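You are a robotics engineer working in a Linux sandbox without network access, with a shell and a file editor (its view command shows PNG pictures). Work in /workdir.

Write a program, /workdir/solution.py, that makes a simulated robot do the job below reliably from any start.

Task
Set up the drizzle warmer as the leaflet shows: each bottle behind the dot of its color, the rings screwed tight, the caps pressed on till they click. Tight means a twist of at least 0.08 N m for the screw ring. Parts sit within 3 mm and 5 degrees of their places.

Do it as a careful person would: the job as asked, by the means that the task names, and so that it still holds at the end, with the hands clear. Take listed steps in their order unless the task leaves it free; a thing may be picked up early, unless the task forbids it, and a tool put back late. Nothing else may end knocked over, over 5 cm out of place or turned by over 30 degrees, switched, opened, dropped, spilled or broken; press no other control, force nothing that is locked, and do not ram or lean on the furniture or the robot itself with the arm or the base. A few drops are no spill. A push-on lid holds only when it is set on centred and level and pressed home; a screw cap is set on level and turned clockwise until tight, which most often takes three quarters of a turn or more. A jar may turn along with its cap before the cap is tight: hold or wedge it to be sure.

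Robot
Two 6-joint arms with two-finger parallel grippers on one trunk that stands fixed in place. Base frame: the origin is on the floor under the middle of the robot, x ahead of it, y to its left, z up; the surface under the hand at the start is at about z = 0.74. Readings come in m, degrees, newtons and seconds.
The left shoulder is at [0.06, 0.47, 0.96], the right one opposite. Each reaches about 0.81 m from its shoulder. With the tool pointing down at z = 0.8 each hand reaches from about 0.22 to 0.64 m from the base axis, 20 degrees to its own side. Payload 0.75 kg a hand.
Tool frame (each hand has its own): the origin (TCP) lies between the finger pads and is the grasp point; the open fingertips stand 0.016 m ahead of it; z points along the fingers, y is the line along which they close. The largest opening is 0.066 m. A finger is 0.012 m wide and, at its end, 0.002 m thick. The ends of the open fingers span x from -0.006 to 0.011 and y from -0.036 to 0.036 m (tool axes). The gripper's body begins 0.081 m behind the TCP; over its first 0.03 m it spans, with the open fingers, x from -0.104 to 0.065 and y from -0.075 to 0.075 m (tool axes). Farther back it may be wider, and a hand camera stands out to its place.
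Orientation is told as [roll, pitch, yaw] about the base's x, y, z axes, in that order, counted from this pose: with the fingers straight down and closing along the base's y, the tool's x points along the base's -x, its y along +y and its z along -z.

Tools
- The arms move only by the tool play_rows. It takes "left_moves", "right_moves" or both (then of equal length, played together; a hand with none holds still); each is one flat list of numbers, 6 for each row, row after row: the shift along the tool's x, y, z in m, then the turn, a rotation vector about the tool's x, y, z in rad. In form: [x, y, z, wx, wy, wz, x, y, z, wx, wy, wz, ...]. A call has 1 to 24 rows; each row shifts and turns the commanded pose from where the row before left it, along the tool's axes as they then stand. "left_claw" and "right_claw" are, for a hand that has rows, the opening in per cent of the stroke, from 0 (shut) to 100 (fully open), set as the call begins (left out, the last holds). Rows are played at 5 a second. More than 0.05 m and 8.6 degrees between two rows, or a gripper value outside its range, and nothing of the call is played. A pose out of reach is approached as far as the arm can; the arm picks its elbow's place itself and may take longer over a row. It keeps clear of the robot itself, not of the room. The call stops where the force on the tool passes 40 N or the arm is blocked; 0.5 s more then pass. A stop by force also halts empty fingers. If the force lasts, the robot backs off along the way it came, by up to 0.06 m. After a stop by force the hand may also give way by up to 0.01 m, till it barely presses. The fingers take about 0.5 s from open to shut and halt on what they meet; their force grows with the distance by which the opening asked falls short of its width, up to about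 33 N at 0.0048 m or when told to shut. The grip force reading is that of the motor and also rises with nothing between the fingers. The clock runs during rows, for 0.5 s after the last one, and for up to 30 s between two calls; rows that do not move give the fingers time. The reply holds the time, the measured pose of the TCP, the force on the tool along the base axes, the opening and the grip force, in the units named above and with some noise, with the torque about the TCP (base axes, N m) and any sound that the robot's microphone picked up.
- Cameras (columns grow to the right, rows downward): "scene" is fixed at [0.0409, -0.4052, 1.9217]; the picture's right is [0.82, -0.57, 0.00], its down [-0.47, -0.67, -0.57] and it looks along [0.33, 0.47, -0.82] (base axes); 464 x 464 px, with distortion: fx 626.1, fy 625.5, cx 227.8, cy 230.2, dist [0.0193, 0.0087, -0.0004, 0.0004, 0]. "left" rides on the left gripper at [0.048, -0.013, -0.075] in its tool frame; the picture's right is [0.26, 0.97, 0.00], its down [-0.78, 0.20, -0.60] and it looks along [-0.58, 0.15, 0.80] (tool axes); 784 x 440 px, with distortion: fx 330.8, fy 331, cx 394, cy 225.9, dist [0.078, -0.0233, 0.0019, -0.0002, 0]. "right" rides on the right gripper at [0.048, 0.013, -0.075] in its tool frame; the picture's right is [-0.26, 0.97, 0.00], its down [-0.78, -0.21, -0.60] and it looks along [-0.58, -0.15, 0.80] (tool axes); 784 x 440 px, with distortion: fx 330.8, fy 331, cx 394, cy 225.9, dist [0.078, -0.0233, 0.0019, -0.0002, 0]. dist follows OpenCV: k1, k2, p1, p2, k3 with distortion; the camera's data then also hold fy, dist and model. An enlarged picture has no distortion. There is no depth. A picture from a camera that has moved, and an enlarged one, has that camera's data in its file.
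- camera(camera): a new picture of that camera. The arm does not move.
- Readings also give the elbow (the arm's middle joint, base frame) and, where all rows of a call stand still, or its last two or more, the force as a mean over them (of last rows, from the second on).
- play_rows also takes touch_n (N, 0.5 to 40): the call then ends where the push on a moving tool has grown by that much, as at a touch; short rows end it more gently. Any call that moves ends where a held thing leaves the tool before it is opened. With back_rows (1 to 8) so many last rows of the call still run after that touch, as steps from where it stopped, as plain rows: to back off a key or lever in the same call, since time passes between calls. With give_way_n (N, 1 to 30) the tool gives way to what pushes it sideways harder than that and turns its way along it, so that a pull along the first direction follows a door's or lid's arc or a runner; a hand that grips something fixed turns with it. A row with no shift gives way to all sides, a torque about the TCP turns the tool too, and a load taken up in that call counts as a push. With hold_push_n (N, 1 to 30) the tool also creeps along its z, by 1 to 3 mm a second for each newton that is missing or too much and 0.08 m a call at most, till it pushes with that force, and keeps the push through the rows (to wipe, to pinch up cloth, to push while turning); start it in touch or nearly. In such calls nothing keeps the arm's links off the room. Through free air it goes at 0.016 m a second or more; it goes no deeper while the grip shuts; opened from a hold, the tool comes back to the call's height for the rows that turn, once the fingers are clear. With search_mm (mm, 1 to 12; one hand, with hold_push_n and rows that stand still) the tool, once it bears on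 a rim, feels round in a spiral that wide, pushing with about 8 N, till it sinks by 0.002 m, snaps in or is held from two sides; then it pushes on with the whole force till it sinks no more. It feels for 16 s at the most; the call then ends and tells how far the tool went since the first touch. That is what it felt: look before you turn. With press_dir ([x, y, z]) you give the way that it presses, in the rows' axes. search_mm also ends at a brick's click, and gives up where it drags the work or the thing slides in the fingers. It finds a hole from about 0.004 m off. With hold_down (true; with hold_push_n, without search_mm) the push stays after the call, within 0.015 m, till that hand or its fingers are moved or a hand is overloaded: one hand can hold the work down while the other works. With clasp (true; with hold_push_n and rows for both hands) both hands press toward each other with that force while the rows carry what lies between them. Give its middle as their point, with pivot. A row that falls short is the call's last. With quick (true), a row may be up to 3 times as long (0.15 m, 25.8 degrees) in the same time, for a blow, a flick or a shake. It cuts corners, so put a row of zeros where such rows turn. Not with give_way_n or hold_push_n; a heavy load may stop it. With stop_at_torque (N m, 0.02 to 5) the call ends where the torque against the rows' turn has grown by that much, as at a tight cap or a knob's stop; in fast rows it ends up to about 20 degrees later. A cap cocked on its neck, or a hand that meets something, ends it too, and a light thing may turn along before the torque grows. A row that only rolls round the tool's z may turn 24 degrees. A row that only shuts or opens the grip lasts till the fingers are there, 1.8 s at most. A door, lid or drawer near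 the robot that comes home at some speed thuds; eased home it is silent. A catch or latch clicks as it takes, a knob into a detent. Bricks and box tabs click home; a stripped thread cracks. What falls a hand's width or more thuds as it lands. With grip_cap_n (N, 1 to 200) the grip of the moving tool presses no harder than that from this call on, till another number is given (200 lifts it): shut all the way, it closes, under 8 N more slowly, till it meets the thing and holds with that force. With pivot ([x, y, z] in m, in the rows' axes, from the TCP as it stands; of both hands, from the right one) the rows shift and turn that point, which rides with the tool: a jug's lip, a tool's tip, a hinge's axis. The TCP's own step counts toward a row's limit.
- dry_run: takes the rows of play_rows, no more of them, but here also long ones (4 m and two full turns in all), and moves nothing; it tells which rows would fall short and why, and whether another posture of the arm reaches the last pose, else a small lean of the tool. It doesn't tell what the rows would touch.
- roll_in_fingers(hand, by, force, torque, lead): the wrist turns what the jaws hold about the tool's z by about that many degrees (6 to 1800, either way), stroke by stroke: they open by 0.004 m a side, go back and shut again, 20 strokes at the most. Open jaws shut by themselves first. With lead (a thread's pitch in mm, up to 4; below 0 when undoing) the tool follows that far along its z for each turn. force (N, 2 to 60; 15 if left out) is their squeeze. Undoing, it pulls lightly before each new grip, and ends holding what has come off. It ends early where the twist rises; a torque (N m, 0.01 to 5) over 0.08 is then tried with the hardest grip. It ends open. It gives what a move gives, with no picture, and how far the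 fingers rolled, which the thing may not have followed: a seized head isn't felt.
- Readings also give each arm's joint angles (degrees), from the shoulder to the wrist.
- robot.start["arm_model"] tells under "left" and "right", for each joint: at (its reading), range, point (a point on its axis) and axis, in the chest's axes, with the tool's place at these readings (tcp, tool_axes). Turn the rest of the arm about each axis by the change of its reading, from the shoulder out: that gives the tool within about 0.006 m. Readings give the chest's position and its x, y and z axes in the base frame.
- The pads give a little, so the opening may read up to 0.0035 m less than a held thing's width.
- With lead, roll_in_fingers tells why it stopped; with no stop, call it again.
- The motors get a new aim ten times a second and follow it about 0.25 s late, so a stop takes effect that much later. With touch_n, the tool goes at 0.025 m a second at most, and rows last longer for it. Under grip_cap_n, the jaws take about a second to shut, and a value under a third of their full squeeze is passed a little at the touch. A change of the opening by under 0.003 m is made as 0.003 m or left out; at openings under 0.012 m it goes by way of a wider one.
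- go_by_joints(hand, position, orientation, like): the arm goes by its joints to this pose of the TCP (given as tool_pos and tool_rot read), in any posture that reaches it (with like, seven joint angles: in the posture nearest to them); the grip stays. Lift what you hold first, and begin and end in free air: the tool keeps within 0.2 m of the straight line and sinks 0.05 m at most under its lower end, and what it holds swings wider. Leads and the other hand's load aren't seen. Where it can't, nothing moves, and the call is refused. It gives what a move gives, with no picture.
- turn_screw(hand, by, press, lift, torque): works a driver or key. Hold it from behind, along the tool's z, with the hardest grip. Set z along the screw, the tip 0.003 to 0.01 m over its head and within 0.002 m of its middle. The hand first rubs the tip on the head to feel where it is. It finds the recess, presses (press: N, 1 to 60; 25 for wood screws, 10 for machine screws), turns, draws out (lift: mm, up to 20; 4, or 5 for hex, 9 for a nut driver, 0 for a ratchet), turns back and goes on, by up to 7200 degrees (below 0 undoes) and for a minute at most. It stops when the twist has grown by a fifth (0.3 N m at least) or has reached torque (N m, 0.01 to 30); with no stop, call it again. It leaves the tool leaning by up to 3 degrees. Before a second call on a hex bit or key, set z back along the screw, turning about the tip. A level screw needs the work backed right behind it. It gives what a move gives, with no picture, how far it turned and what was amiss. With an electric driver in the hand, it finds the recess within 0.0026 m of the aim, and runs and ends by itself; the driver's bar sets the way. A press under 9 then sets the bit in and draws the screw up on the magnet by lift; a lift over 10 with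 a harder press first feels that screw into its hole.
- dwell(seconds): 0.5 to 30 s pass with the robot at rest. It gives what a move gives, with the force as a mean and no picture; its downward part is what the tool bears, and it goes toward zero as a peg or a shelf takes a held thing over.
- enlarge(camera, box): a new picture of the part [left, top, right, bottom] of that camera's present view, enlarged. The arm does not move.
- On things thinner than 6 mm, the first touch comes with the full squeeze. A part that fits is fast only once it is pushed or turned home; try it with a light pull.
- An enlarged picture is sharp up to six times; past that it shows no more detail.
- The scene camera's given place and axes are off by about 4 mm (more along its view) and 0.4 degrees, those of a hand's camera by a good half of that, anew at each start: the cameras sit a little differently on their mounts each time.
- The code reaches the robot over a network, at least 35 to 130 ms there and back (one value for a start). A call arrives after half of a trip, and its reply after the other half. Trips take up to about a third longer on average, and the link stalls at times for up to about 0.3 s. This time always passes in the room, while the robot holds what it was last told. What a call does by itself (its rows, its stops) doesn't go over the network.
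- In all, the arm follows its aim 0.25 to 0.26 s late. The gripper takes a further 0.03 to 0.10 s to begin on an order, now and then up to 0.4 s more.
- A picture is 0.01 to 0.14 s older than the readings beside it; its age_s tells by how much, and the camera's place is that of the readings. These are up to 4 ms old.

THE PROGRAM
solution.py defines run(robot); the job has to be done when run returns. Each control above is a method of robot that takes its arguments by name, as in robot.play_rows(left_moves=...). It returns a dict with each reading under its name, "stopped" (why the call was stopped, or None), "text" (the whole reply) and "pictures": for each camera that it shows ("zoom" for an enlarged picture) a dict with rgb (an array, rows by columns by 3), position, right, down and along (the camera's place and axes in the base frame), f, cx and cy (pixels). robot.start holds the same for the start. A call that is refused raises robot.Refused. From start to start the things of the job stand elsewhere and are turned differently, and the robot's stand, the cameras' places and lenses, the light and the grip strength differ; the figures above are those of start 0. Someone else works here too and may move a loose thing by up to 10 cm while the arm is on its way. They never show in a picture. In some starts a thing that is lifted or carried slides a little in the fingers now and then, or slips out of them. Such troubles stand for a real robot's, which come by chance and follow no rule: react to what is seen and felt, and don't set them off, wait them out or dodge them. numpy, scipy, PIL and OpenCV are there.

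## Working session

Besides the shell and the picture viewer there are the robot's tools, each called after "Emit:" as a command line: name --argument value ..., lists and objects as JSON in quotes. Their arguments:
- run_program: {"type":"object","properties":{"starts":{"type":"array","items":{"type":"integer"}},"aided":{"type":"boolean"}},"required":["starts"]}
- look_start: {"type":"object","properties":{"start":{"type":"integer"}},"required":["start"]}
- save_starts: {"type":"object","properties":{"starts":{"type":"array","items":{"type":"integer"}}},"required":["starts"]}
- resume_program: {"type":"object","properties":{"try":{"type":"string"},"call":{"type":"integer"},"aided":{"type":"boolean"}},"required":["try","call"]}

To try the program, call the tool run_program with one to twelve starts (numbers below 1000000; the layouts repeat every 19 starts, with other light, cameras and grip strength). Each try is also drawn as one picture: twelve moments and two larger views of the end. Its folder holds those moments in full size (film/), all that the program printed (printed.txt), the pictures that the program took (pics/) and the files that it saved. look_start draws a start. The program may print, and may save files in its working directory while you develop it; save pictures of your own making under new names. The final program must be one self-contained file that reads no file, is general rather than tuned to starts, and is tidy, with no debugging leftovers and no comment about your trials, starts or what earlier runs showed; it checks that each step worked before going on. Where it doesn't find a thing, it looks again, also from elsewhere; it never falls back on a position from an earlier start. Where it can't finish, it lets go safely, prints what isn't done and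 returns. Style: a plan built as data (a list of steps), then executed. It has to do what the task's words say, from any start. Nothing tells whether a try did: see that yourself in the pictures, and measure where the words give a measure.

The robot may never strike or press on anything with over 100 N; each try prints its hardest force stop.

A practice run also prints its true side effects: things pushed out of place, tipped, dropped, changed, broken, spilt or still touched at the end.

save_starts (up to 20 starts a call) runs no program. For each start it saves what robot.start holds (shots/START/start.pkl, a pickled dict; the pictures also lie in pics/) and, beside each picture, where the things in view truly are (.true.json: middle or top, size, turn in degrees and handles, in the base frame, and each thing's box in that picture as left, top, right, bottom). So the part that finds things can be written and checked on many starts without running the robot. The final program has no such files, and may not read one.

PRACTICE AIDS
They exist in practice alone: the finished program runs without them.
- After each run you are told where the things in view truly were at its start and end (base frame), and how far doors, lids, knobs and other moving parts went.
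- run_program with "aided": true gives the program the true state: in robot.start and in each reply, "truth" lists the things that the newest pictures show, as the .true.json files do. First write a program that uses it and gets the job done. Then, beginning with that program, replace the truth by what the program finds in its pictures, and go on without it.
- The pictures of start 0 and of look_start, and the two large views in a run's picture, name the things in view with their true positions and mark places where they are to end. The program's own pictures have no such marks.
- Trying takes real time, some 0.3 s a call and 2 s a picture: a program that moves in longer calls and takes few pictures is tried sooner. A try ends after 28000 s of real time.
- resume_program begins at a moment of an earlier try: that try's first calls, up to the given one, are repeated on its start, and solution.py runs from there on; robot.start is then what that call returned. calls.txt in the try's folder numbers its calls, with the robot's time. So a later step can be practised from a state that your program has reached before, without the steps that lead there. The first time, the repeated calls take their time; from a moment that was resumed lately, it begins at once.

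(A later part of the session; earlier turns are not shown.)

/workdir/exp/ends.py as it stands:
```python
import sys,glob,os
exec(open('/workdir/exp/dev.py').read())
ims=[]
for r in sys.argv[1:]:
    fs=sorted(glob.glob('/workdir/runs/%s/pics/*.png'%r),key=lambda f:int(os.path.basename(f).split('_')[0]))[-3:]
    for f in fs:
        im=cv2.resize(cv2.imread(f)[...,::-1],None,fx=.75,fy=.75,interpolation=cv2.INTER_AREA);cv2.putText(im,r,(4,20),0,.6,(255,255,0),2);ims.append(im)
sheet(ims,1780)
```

View /workdir/tmp/m1.png

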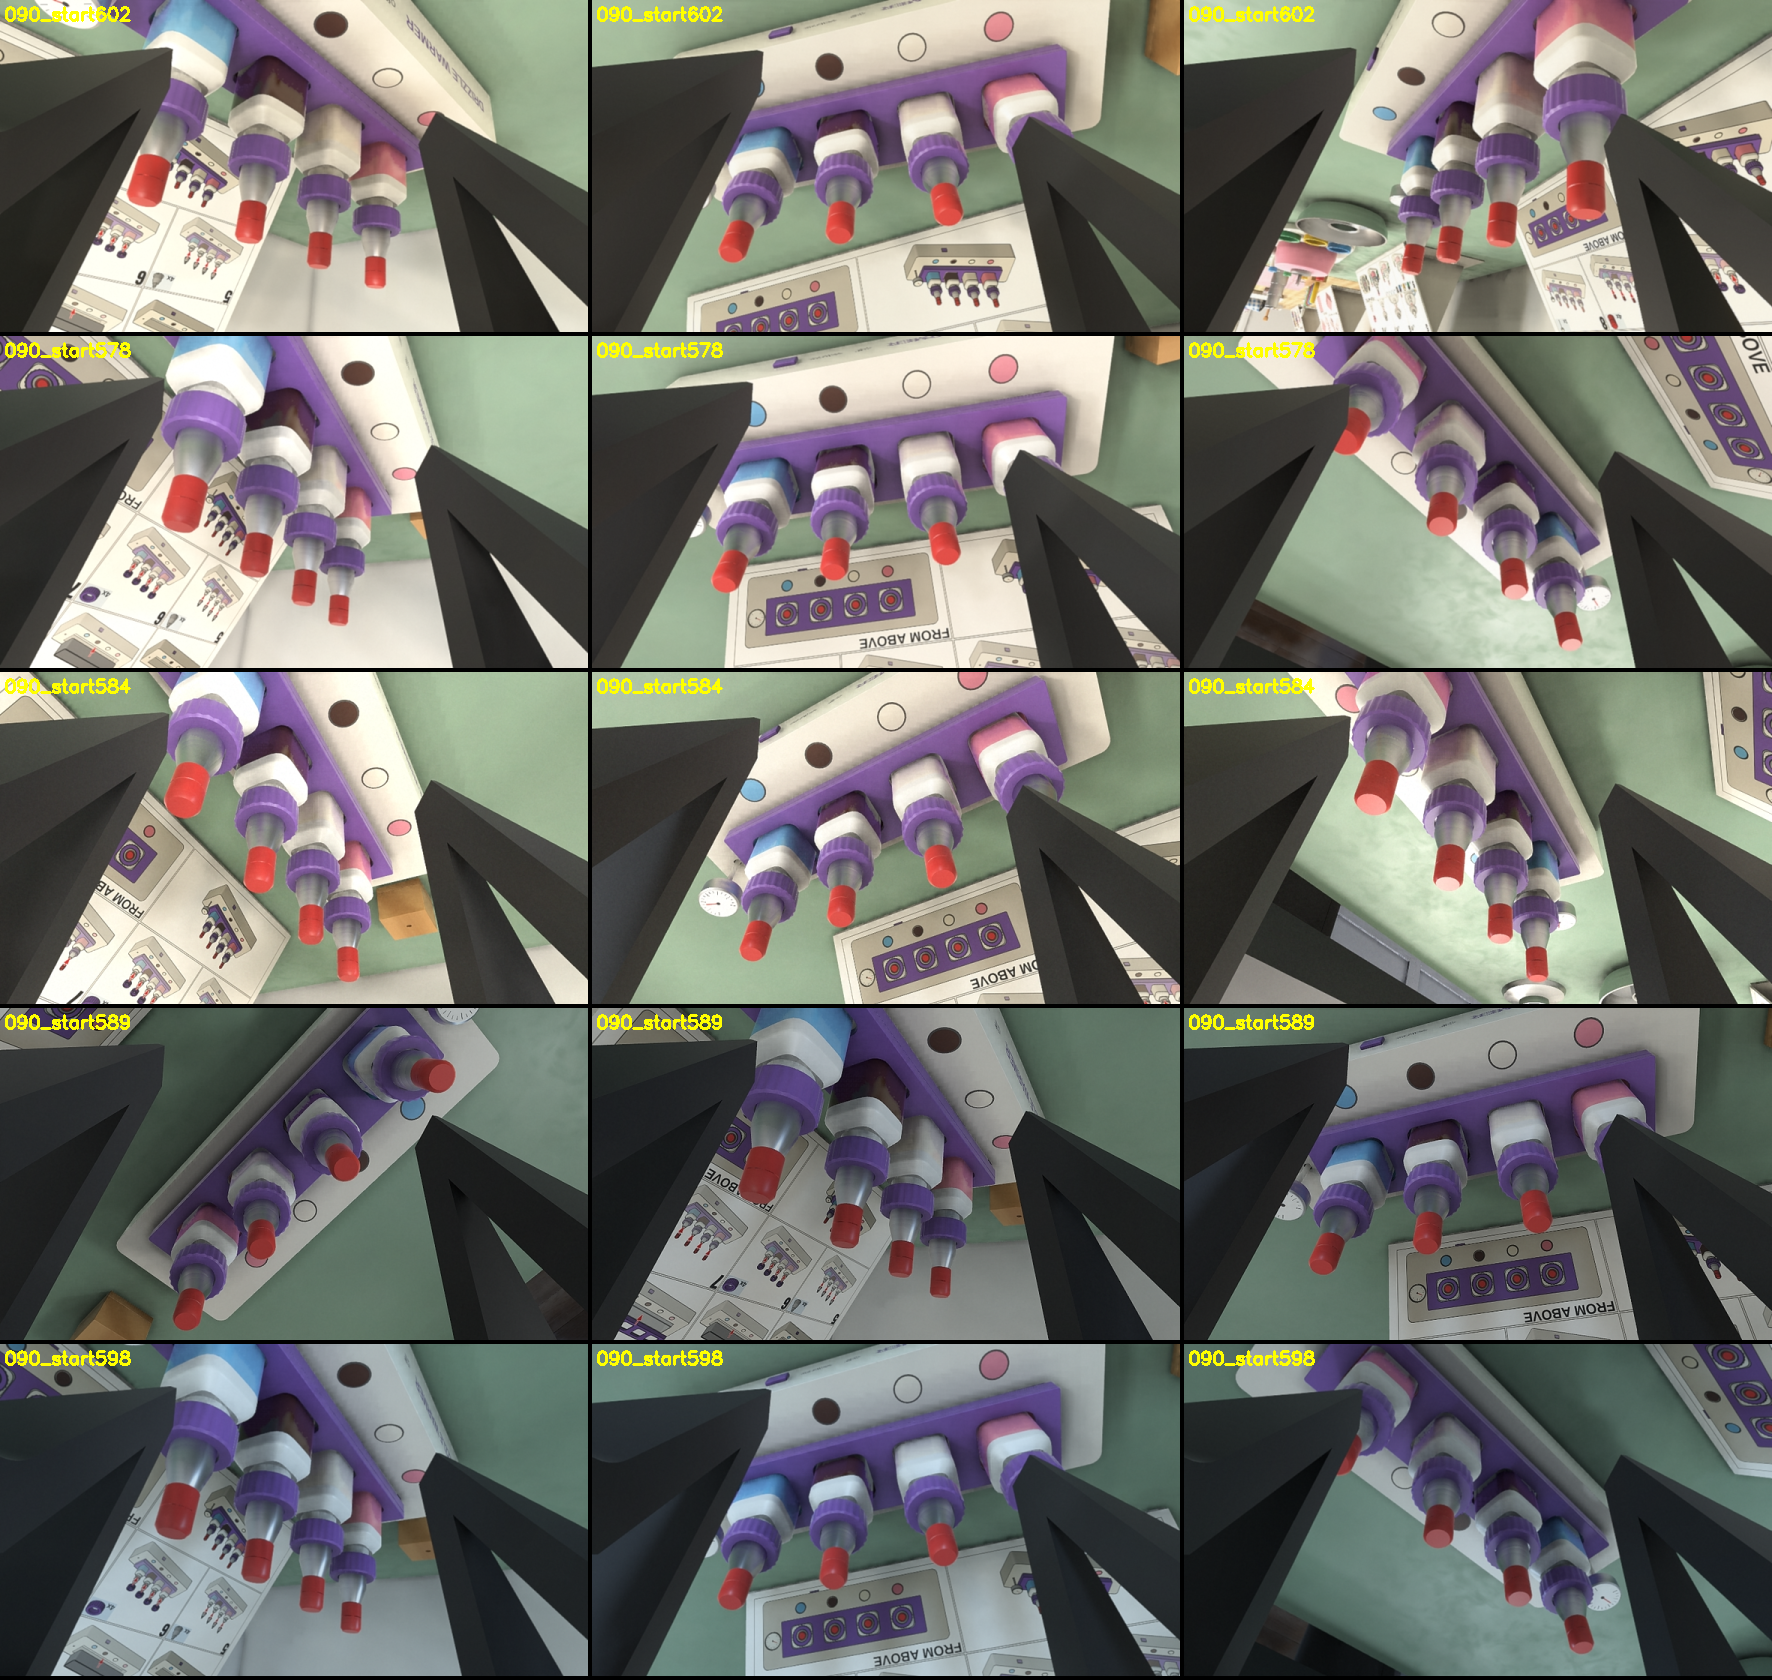

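Emit:
run_program --starts '[599,600,601,605,612]'

```text
start 599: the program ran to its end; ended at 2029 s after 1560 calls; force stops 0; side effects: none; picture: runs/091_start599/film.png
truly, at the start (base frame, m): drizzle warmer middle [0.506, 0.204, 0.765], turned -97.0 degrees; warmer liner middle [0.385, 0.156, 0.763], turned -91.0 degrees; warmer cover middle [0.272, 0.163, 0.746], turned -96.0 degrees; pink candy bottle middle [0.394, 0.387, 0.795], turned -83.0 degrees; piping nozzle middle [0.543, 0.015, 0.756], turned -164.0 degrees; white candy bottle middle [0.385, 0.326, 0.795], turned -104.0 degrees; piping nozzle middle [0.464, -0.212, 0.756], turned -166.0 degrees; chocolate bottle middle [0.476, 0.496, 0.795], turned -85.0 degrees; piping nozzle middle [0.331, -0.027, 0.756], turned 95.0 degrees; blue candy bottle middle [0.322, 0.479, 0.795], turned 30.0 degrees; piping nozzle middle [0.395, -0.033, 0.756], turned 66.0 degrees; candy thermometer middle [0.295, 0.345, 0.749], turned 170.0 degrees; screw ring middle [0.261, -0.107, 0.747], turned -89.0 degrees; tip cap middle [0.397, -0.222, 0.749], turned -99.0 degrees; screw ring middle [0.337, -0.095, 0.747], turned -96.0 degrees; tip cap middle [0.414, -0.106, 0.749], turned -102.0 degrees
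truly, at the end (base frame, m): drizzle warmer middle [0.506, 0.206, 0.765], turned -97.0 degrees; warmer liner middle [0.52, 0.203, 0.779], turned -98.0 degrees; warmer cover middle [0.52, 0.203, 0.8], turned -98.0 degrees; pink candy bottle middle [0.531, 0.286, 0.815], turned -98.0 degrees; piping nozzle middle [0.51, 0.119, 0.878], turned -110.0 degrees; white candy bottle middle [0.524, 0.23, 0.815], turned -98.0 degrees; piping nozzle middle [0.516, 0.175, 0.878], turned -151.0 degrees; chocolate bottle middle [0.516, 0.175, 0.815], turned -97.0 degrees; piping nozzle middle [0.531, 0.286, 0.878], turned 129.0 degrees; blue candy bottle middle [0.51, 0.12, 0.815], turned -5.0 degrees; piping nozzle middle [0.524, 0.231, 0.878], turned 89.0 degrees; candy thermometer middle [0.503, 0.069, 0.796], turned 105.0 degrees; screw ring middle [0.516, 0.175, 0.86], turned -99.0 degrees; tip cap middle [0.531, 0.286, 0.896], turned -52.0 degrees; screw ring middle [0.531, 0.286, 0.86], turned -86.0 degrees; tip cap middle [0.516, 0.175, 0.896], turned -102.0 degrees
The warmer is set up.

start 600: the program ran to its end; ended at 2035 s after 1664 calls; force stops 0; side effects: none; picture: runs/091_start600/film.png
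truly, at the start (base frame, m): drizzle warmer middle [0.563, 0.254, 0.765], turned -83.0 degrees; warmer liner middle [0.432, 0.181, 0.763], turned -87.0 degrees; warmer cover middle [0.33, 0.239, 0.746], turned -90.0 degrees; pink candy bottle middle [0.399, 0.369, 0.795], turned -109.0 degrees; piping nozzle middle [0.3, 0.071, 0.756], turned -21.0 degrees; white candy bottle middle [0.313, 0.413, 0.795], turned -116.0 degrees; piping nozzle middle [0.553, 0.054, 0.756], turned 115.0 degrees; chocolate bottle middle [0.411, 0.529, 0.795], turned -117.0 degrees; piping nozzle middle [0.433, -0.147, 0.756], turned -127.0 degrees; blue candy bottle middle [0.457, 0.624, 0.795], turned -37.0 degrees; piping nozzle middle [0.616, -0.014, 0.756], turned 125.0 degrees; candy thermometer middle [0.333, 0.618, 0.749], turned -59.0 degrees; screw ring middle [0.426, 0.029, 0.747], turned -83.0 degrees; tip cap middle [0.464, -0.032, 0.749], turned -93.0 degrees; screw ring middle [0.293, 0.016, 0.747], turned -61.0 degrees; tip cap middle [0.339, 0.028, 0.749], turned -89.0 degrees
truly, at the end (base frame, m): drizzle warmer middle [0.562, 0.255, 0.765], turned -83.0 degrees; warmer liner middle [0.576, 0.256, 0.779], turned -83.0 degrees; warmer cover middle [0.576, 0.257, 0.8], turned -83.0 degrees; pink candy bottle middle [0.566, 0.34, 0.815], turned -83.0 degrees; piping nozzle middle [0.565, 0.34, 0.878], turned 1.0 degrees; white candy bottle middle [0.573, 0.284, 0.815], turned -83.0 degrees; piping nozzle middle [0.573, 0.284, 0.878], turned 163.0 degrees; chocolate bottle middle [0.579, 0.229, 0.815], turned -173.0 degrees; piping nozzle middle [0.579, 0.229, 0.878], turned -113.0 degrees; blue candy bottle middle [0.585, 0.173, 0.815], turned -171.0 degrees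; piping nozzle middle [0.585, 0.173, 0.878], turned -141.0 degrees; candy thermometer middle [0.594, 0.122, 0.796], turned 126.0 degrees; screw ring middle [0.579, 0.229, 0.86], turned -88.0 degrees; tip cap middle [0.573, 0.284, 0.896], turned -63.0 degrees; screw ring middle [0.573, 0.284, 0.86], turned -66.0 degrees; tip cap middle [0.565, 0.34, 0.896], turned -42.0 degrees
bottle behind dot 2: the bottle slid down between the fingers
The warmer is set up.

start 601: the program ran to its end; ended at 2276 s after 1798 calls; force stops 0; side effects: none; picture: runs/091_start601/film.png
truly, at the start (base frame, m): drizzle warmer middle [0.506, 0.176, 0.765], turned -85.0 degrees; warmer liner middle [0.384, 0.228, 0.763], turned -88.0 degrees; warmer cover middle [0.274, 0.233, 0.746], turned -101.0 degrees; pink candy bottle middle [0.405, 0.393, 0.795], turned -97.0 degrees; piping nozzle middle [0.273, -0.017, 0.756], turned 143.0 degrees; white candy bottle middle [0.331, 0.41, 0.795], turned -64.0 degrees; piping nozzle middle [0.331, -0.187, 0.756], turned 177.0 degrees; chocolate bottle middle [0.45, 0.503, 0.795], turned -112.0 degrees; piping nozzle middle [0.386, -0.177, 0.756], turned -88.0 degrees; blue candy bottle middle [0.389, 0.484, 0.795], turned 82.0 degrees; piping nozzle middle [0.512, -0.032, 0.756], turned 88.0 degrees; candy thermometer middle [0.564, 0.515, 0.749], turned 83.0 degrees; screw ring middle [0.269, -0.106, 0.747], turned -97.0 degrees; tip cap middle [0.315, -0.125, 0.749], turned -59.0 degrees; screw ring middle [0.395, 0.017, 0.747], turned -61.0 degrees; tip cap middle [0.357, -0.092, 0.747], turned 63.0 degrees
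truly, at the end (base frame, m): drizzle warmer middle [0.506, 0.177, 0.765], turned -85.0 degrees; warmer liner middle [0.519, 0.178, 0.779], turned -85.0 degrees; warmer cover middle [0.52, 0.178, 0.8], turned -85.0 degrees; pink candy bottle middle [0.512, 0.261, 0.815], turned -85.0 degrees; piping nozzle middle [0.518, 0.205, 0.878], turned -167.0 degrees; white candy bottle middle [0.517, 0.205, 0.815], turned -85.0 degrees; piping nozzle middle [0.522, 0.149, 0.878], turned -86.0 degrees; chocolate bottle middle [0.522, 0.15, 0.815], turned -176.0 degrees; piping nozzle middle [0.527, 0.094, 0.878], turned -23.0 degrees; blue candy bottle middle [0.527, 0.094, 0.815], turned 7.0 degrees; piping nozzle middle [0.512, 0.262, 0.878], turned 140.0 degrees; candy thermometer middle [0.531, 0.044, 0.796], turned 126.0 degrees; screw ring middle [0.522, 0.15, 0.86], turned -114.0 degrees; tip cap middle [0.512, 0.262, 0.896], turned -15.0 degrees; screw ring middle [0.512, 0.261, 0.86], turned -60.0 degrees; tip cap middle [0.527, 0.094, 0.896], turned -178.0 degrees
nozzle onto bottle 1: the fingers did not close on the nozzle
The warmer is set up.

start 605: the program ran to its end; ended at 2141 s after 1649 calls; force stops 0; side effects: none; picture: runs/091_start605/film.png
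truly, at the start (base frame, m): drizzle warmer middle [0.484, 0.28, 0.765], turned -90.0 degrees; warmer liner middle [0.369, 0.257, 0.763], turned -93.0 degrees; warmer cover middle [0.277, 0.242, 0.746], turned 95.0 degrees; pink candy bottle middle [0.357, 0.491, 0.795], turned -105.0 degrees; piping nozzle middle [0.57, 0.069, 0.756], turned 22.0 degrees; white candy bottle middle [0.256, 0.434, 0.795], turned -66.0 degrees; piping nozzle middle [0.581, 0.262, 0.756], turned -151.0 degrees; chocolate bottle middle [0.425, 0.604, 0.795], turned -87.0 degrees; piping nozzle middle [0.286, -0.089, 0.756], turned 142.0 degrees; blue candy bottle middle [0.35, 0.602, 0.795], turned -113.0 degrees; piping nozzle middle [0.617, -0.027, 0.756], turned -96.0 degrees; candy thermometer middle [0.354, 0.436, 0.749], turned 92.0 degrees; screw ring middle [0.278, 0.02, 0.747], turned -97.0 degrees; tip cap middle [0.396, -0.113, 0.749], turned -110.0 degrees; screw ring middle [0.426, 0.063, 0.747], turned -81.0 degrees; tip cap middle [0.448, -0.089, 0.747], turned -123.0 degrees
truly, at the end (base frame, m): drizzle warmer middle [0.481, 0.28, 0.765], turned -90.0 degrees; warmer liner middle [0.495, 0.28, 0.779], turned -90.0 degrees; warmer cover middle [0.495, 0.28, 0.8], turned 90.0 degrees; pink candy bottle middle [0.496, 0.363, 0.815], turned -90.0 degrees; piping nozzle middle [0.495, 0.252, 0.878], turned 36.0 degrees; white candy bottle middle [0.496, 0.308, 0.815], turned -90.0 degrees; piping nozzle middle [0.496, 0.363, 0.878], turned -1.0 degrees; chocolate bottle middle [0.495, 0.252, 0.815], turned -90.0 degrees; piping nozzle middle [0.495, 0.308, 0.878], turned -148.0 degrees; blue candy bottle middle [0.495, 0.195, 0.815], turned -180.0 degrees; piping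 nozzle middle [0.495, 0.196, 0.878], turned -12.0 degrees; candy thermometer middle [0.495, 0.144, 0.796], turned 104.0 degrees; screw ring middle [0.496, 0.363, 0.86], turned -88.0 degrees; tip cap middle [0.496, 0.363, 0.896], turned -58.0 degrees; screw ring middle [0.496, 0.308, 0.86], turned -62.0 degrees; tip cap middle [0.495, 0.196, 0.896], turned -60.0 degrees
The warmer is set up.

start 612: the program ran to its end; ended at 2021 s after 1563 calls; force stops 0; side effects: none; picture: runs/091_start612/film.png
truly, at the start (base frame, m): drizzle warmer middle [0.513, 0.25, 0.765], turned -78.0 degrees; warmer liner middle [0.362, 0.186, 0.763], turned 96.0 degrees; warmer cover middle [0.279, 0.254, 0.746], turned -89.0 degrees; pink candy bottle middle [0.383, 0.442, 0.795], turned -68.0 degrees; piping nozzle middle [0.494, 0.019, 0.756], turned 176.0 degrees; white candy bottle middle [0.32, 0.439, 0.795], turned -69.0 degrees; piping nozzle middle [0.588, -0.019, 0.756], turned 173.0 degrees; chocolate bottle middle [0.46, 0.575, 0.795], turned -88.0 degrees; piping nozzle middle [0.316, 0.037, 0.756], turned -47.0 degrees; blue candy bottle middle [0.407, 0.516, 0.795], turned -87.0 degrees; piping nozzle middle [0.238, 0.038, 0.756], turned 89.0 degrees; screw ring middle [0.258, -0.054, 0.747], turned -83.0 degrees; tip cap middle [0.297, -0.115, 0.749], turned -54.0 degrees; screw ring middle [0.338, -0.047, 0.747], turned 27.0 degrees; tip cap middle [0.366, 0.038, 0.747], turned 119.0 degrees; screw ring middle [0.432, -0.003, 0.747], turned -86.0 degrees
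truly, at the end (base frame, m): drizzle warmer middle [0.513, 0.251, 0.765], turned -78.0 degrees; warmer liner middle [0.526, 0.253, 0.779], turned 101.0 degrees; warmer cover middle [0.526, 0.253, 0.8], turned -79.0 degrees; pink candy bottle middle [0.51, 0.335, 0.815], turned -79.0 degrees; piping nozzle middle [0.533, 0.225, 0.878], turned -165.0 degrees; white candy bottle middle [0.521, 0.28, 0.815], turned -78.0 degrees; piping nozzle middle [0.543, 0.171, 0.878], turned -172.0 degrees; chocolate bottle middle [0.532, 0.225, 0.815], turned -168.0 degrees; piping nozzle middle [0.51, 0.335, 0.878], turned -2.0 degrees; blue candy bottle middle [0.543, 0.171, 0.815], turned -168.0 degrees; piping nozzle middle [0.521, 0.281, 0.878], turned -135.0 degrees; candy thermometer middle [0.554, 0.121, 0.796], turned 72.0 degrees; screw ring middle [0.521, 0.28, 0.86], turned 39.0 degrees; tip cap middle [0.521, 0.281, 0.896], turned -12.0 degrees; screw ring middle [0.51, 0.335, 0.86], turned 40.0 degrees; tip cap middle [0.543, 0.171, 0.896], turned -145.0 degrees
ring screwed tight on bottle 4: the fingers did not get down beside the ring
The warmer is set up.
```

```bash
cd /workdir; cmp solution.py runs/091_start612/solution.py && cmp solution.py runs/090_start602/solution.py && echo "same file as tried"; grep -nE "open\(|pickle|imwrite|np\.load|np\.save|truth" solution.py; grep -n "print(" solution.py; grep -nE "TIGHT" solution.py; python exp/ends.py 091_start599 091_start600 091_start601 091_start605 091_start612
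```

```text
same file as tried
2673:        print(f"Bottle {slot + 1} may not stand quite square in its hole.")
2955:        print(f"{step.title}: {mishap}")
2961:            print(f"freeing the hands: {mishap}")
2983:    print("Not done: " + "; ".join(step.title for step in undone) if undone else "The warmer is set up.")
2341:RING_GRIP, SNUG, TIGHT, HARDEST_PUSH = 17, 0.066, 0.11, 34
2751:                                     stop_at_torque=SNUG if late and not proving else TIGHT)
2752:            if not free or arm.twist > idle + TIGHT:
```

View /workdir/tmp/m1.png

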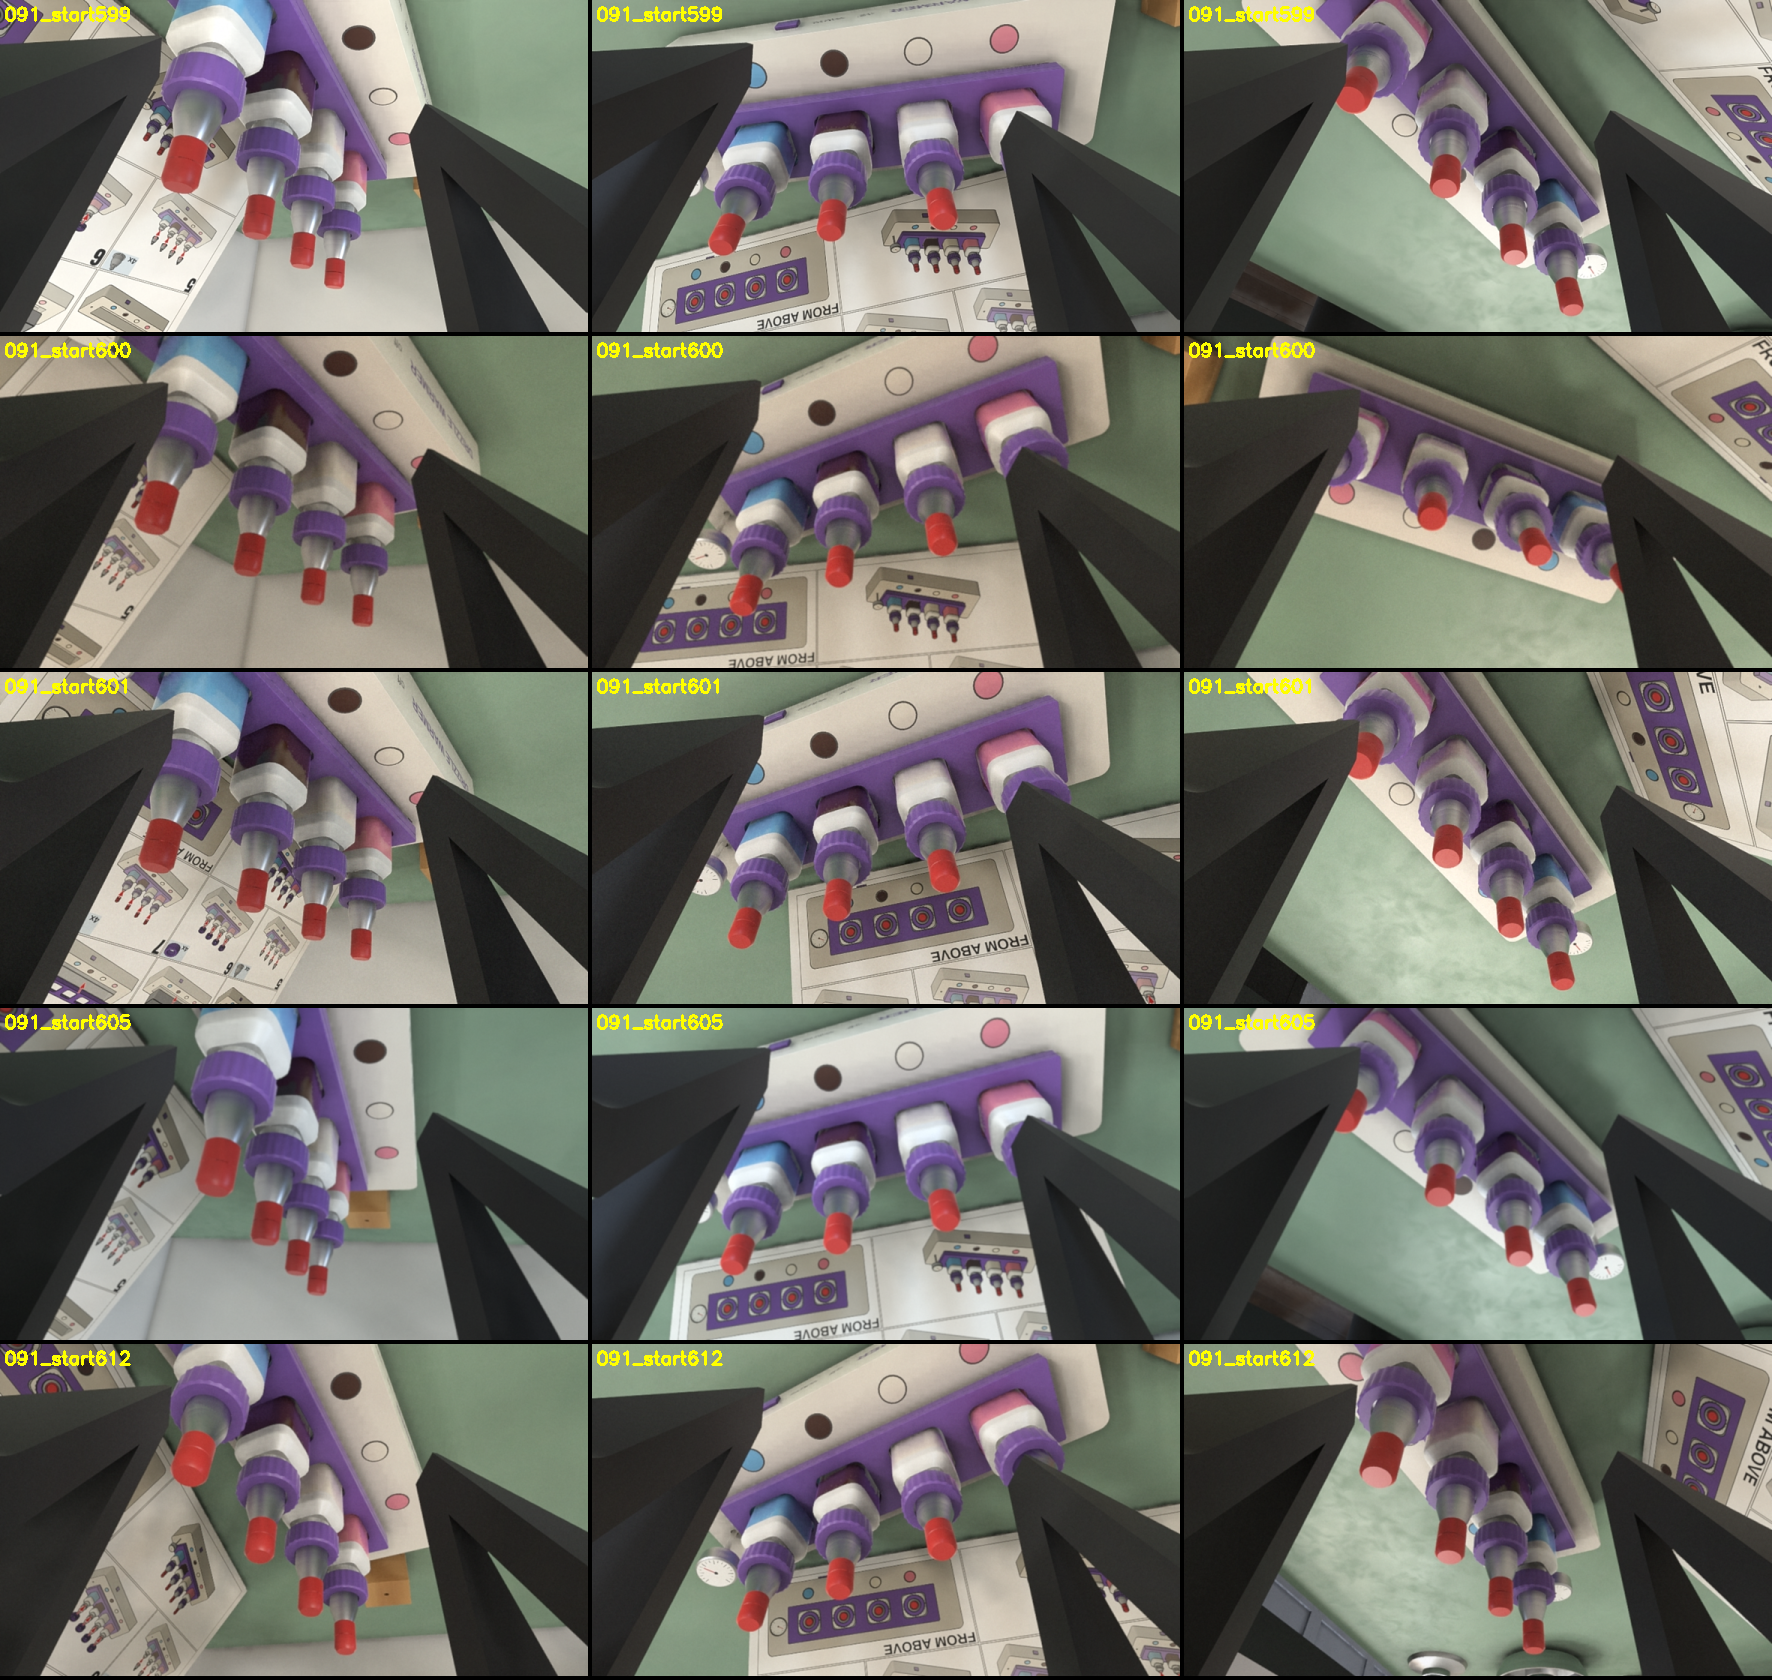

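```bash
cd /workdir && cmp solution.py tmp/solution_final_candidate4.py && echo identical && python3 -m py_compile solution.py && echo compiles && wc -l solution.py && grep -nE "open\(|pickle|imwrite|imread|\.save\(|np\.load|truth" solution.py | head
```

```text
identical
compiles
2983 solution.py
```

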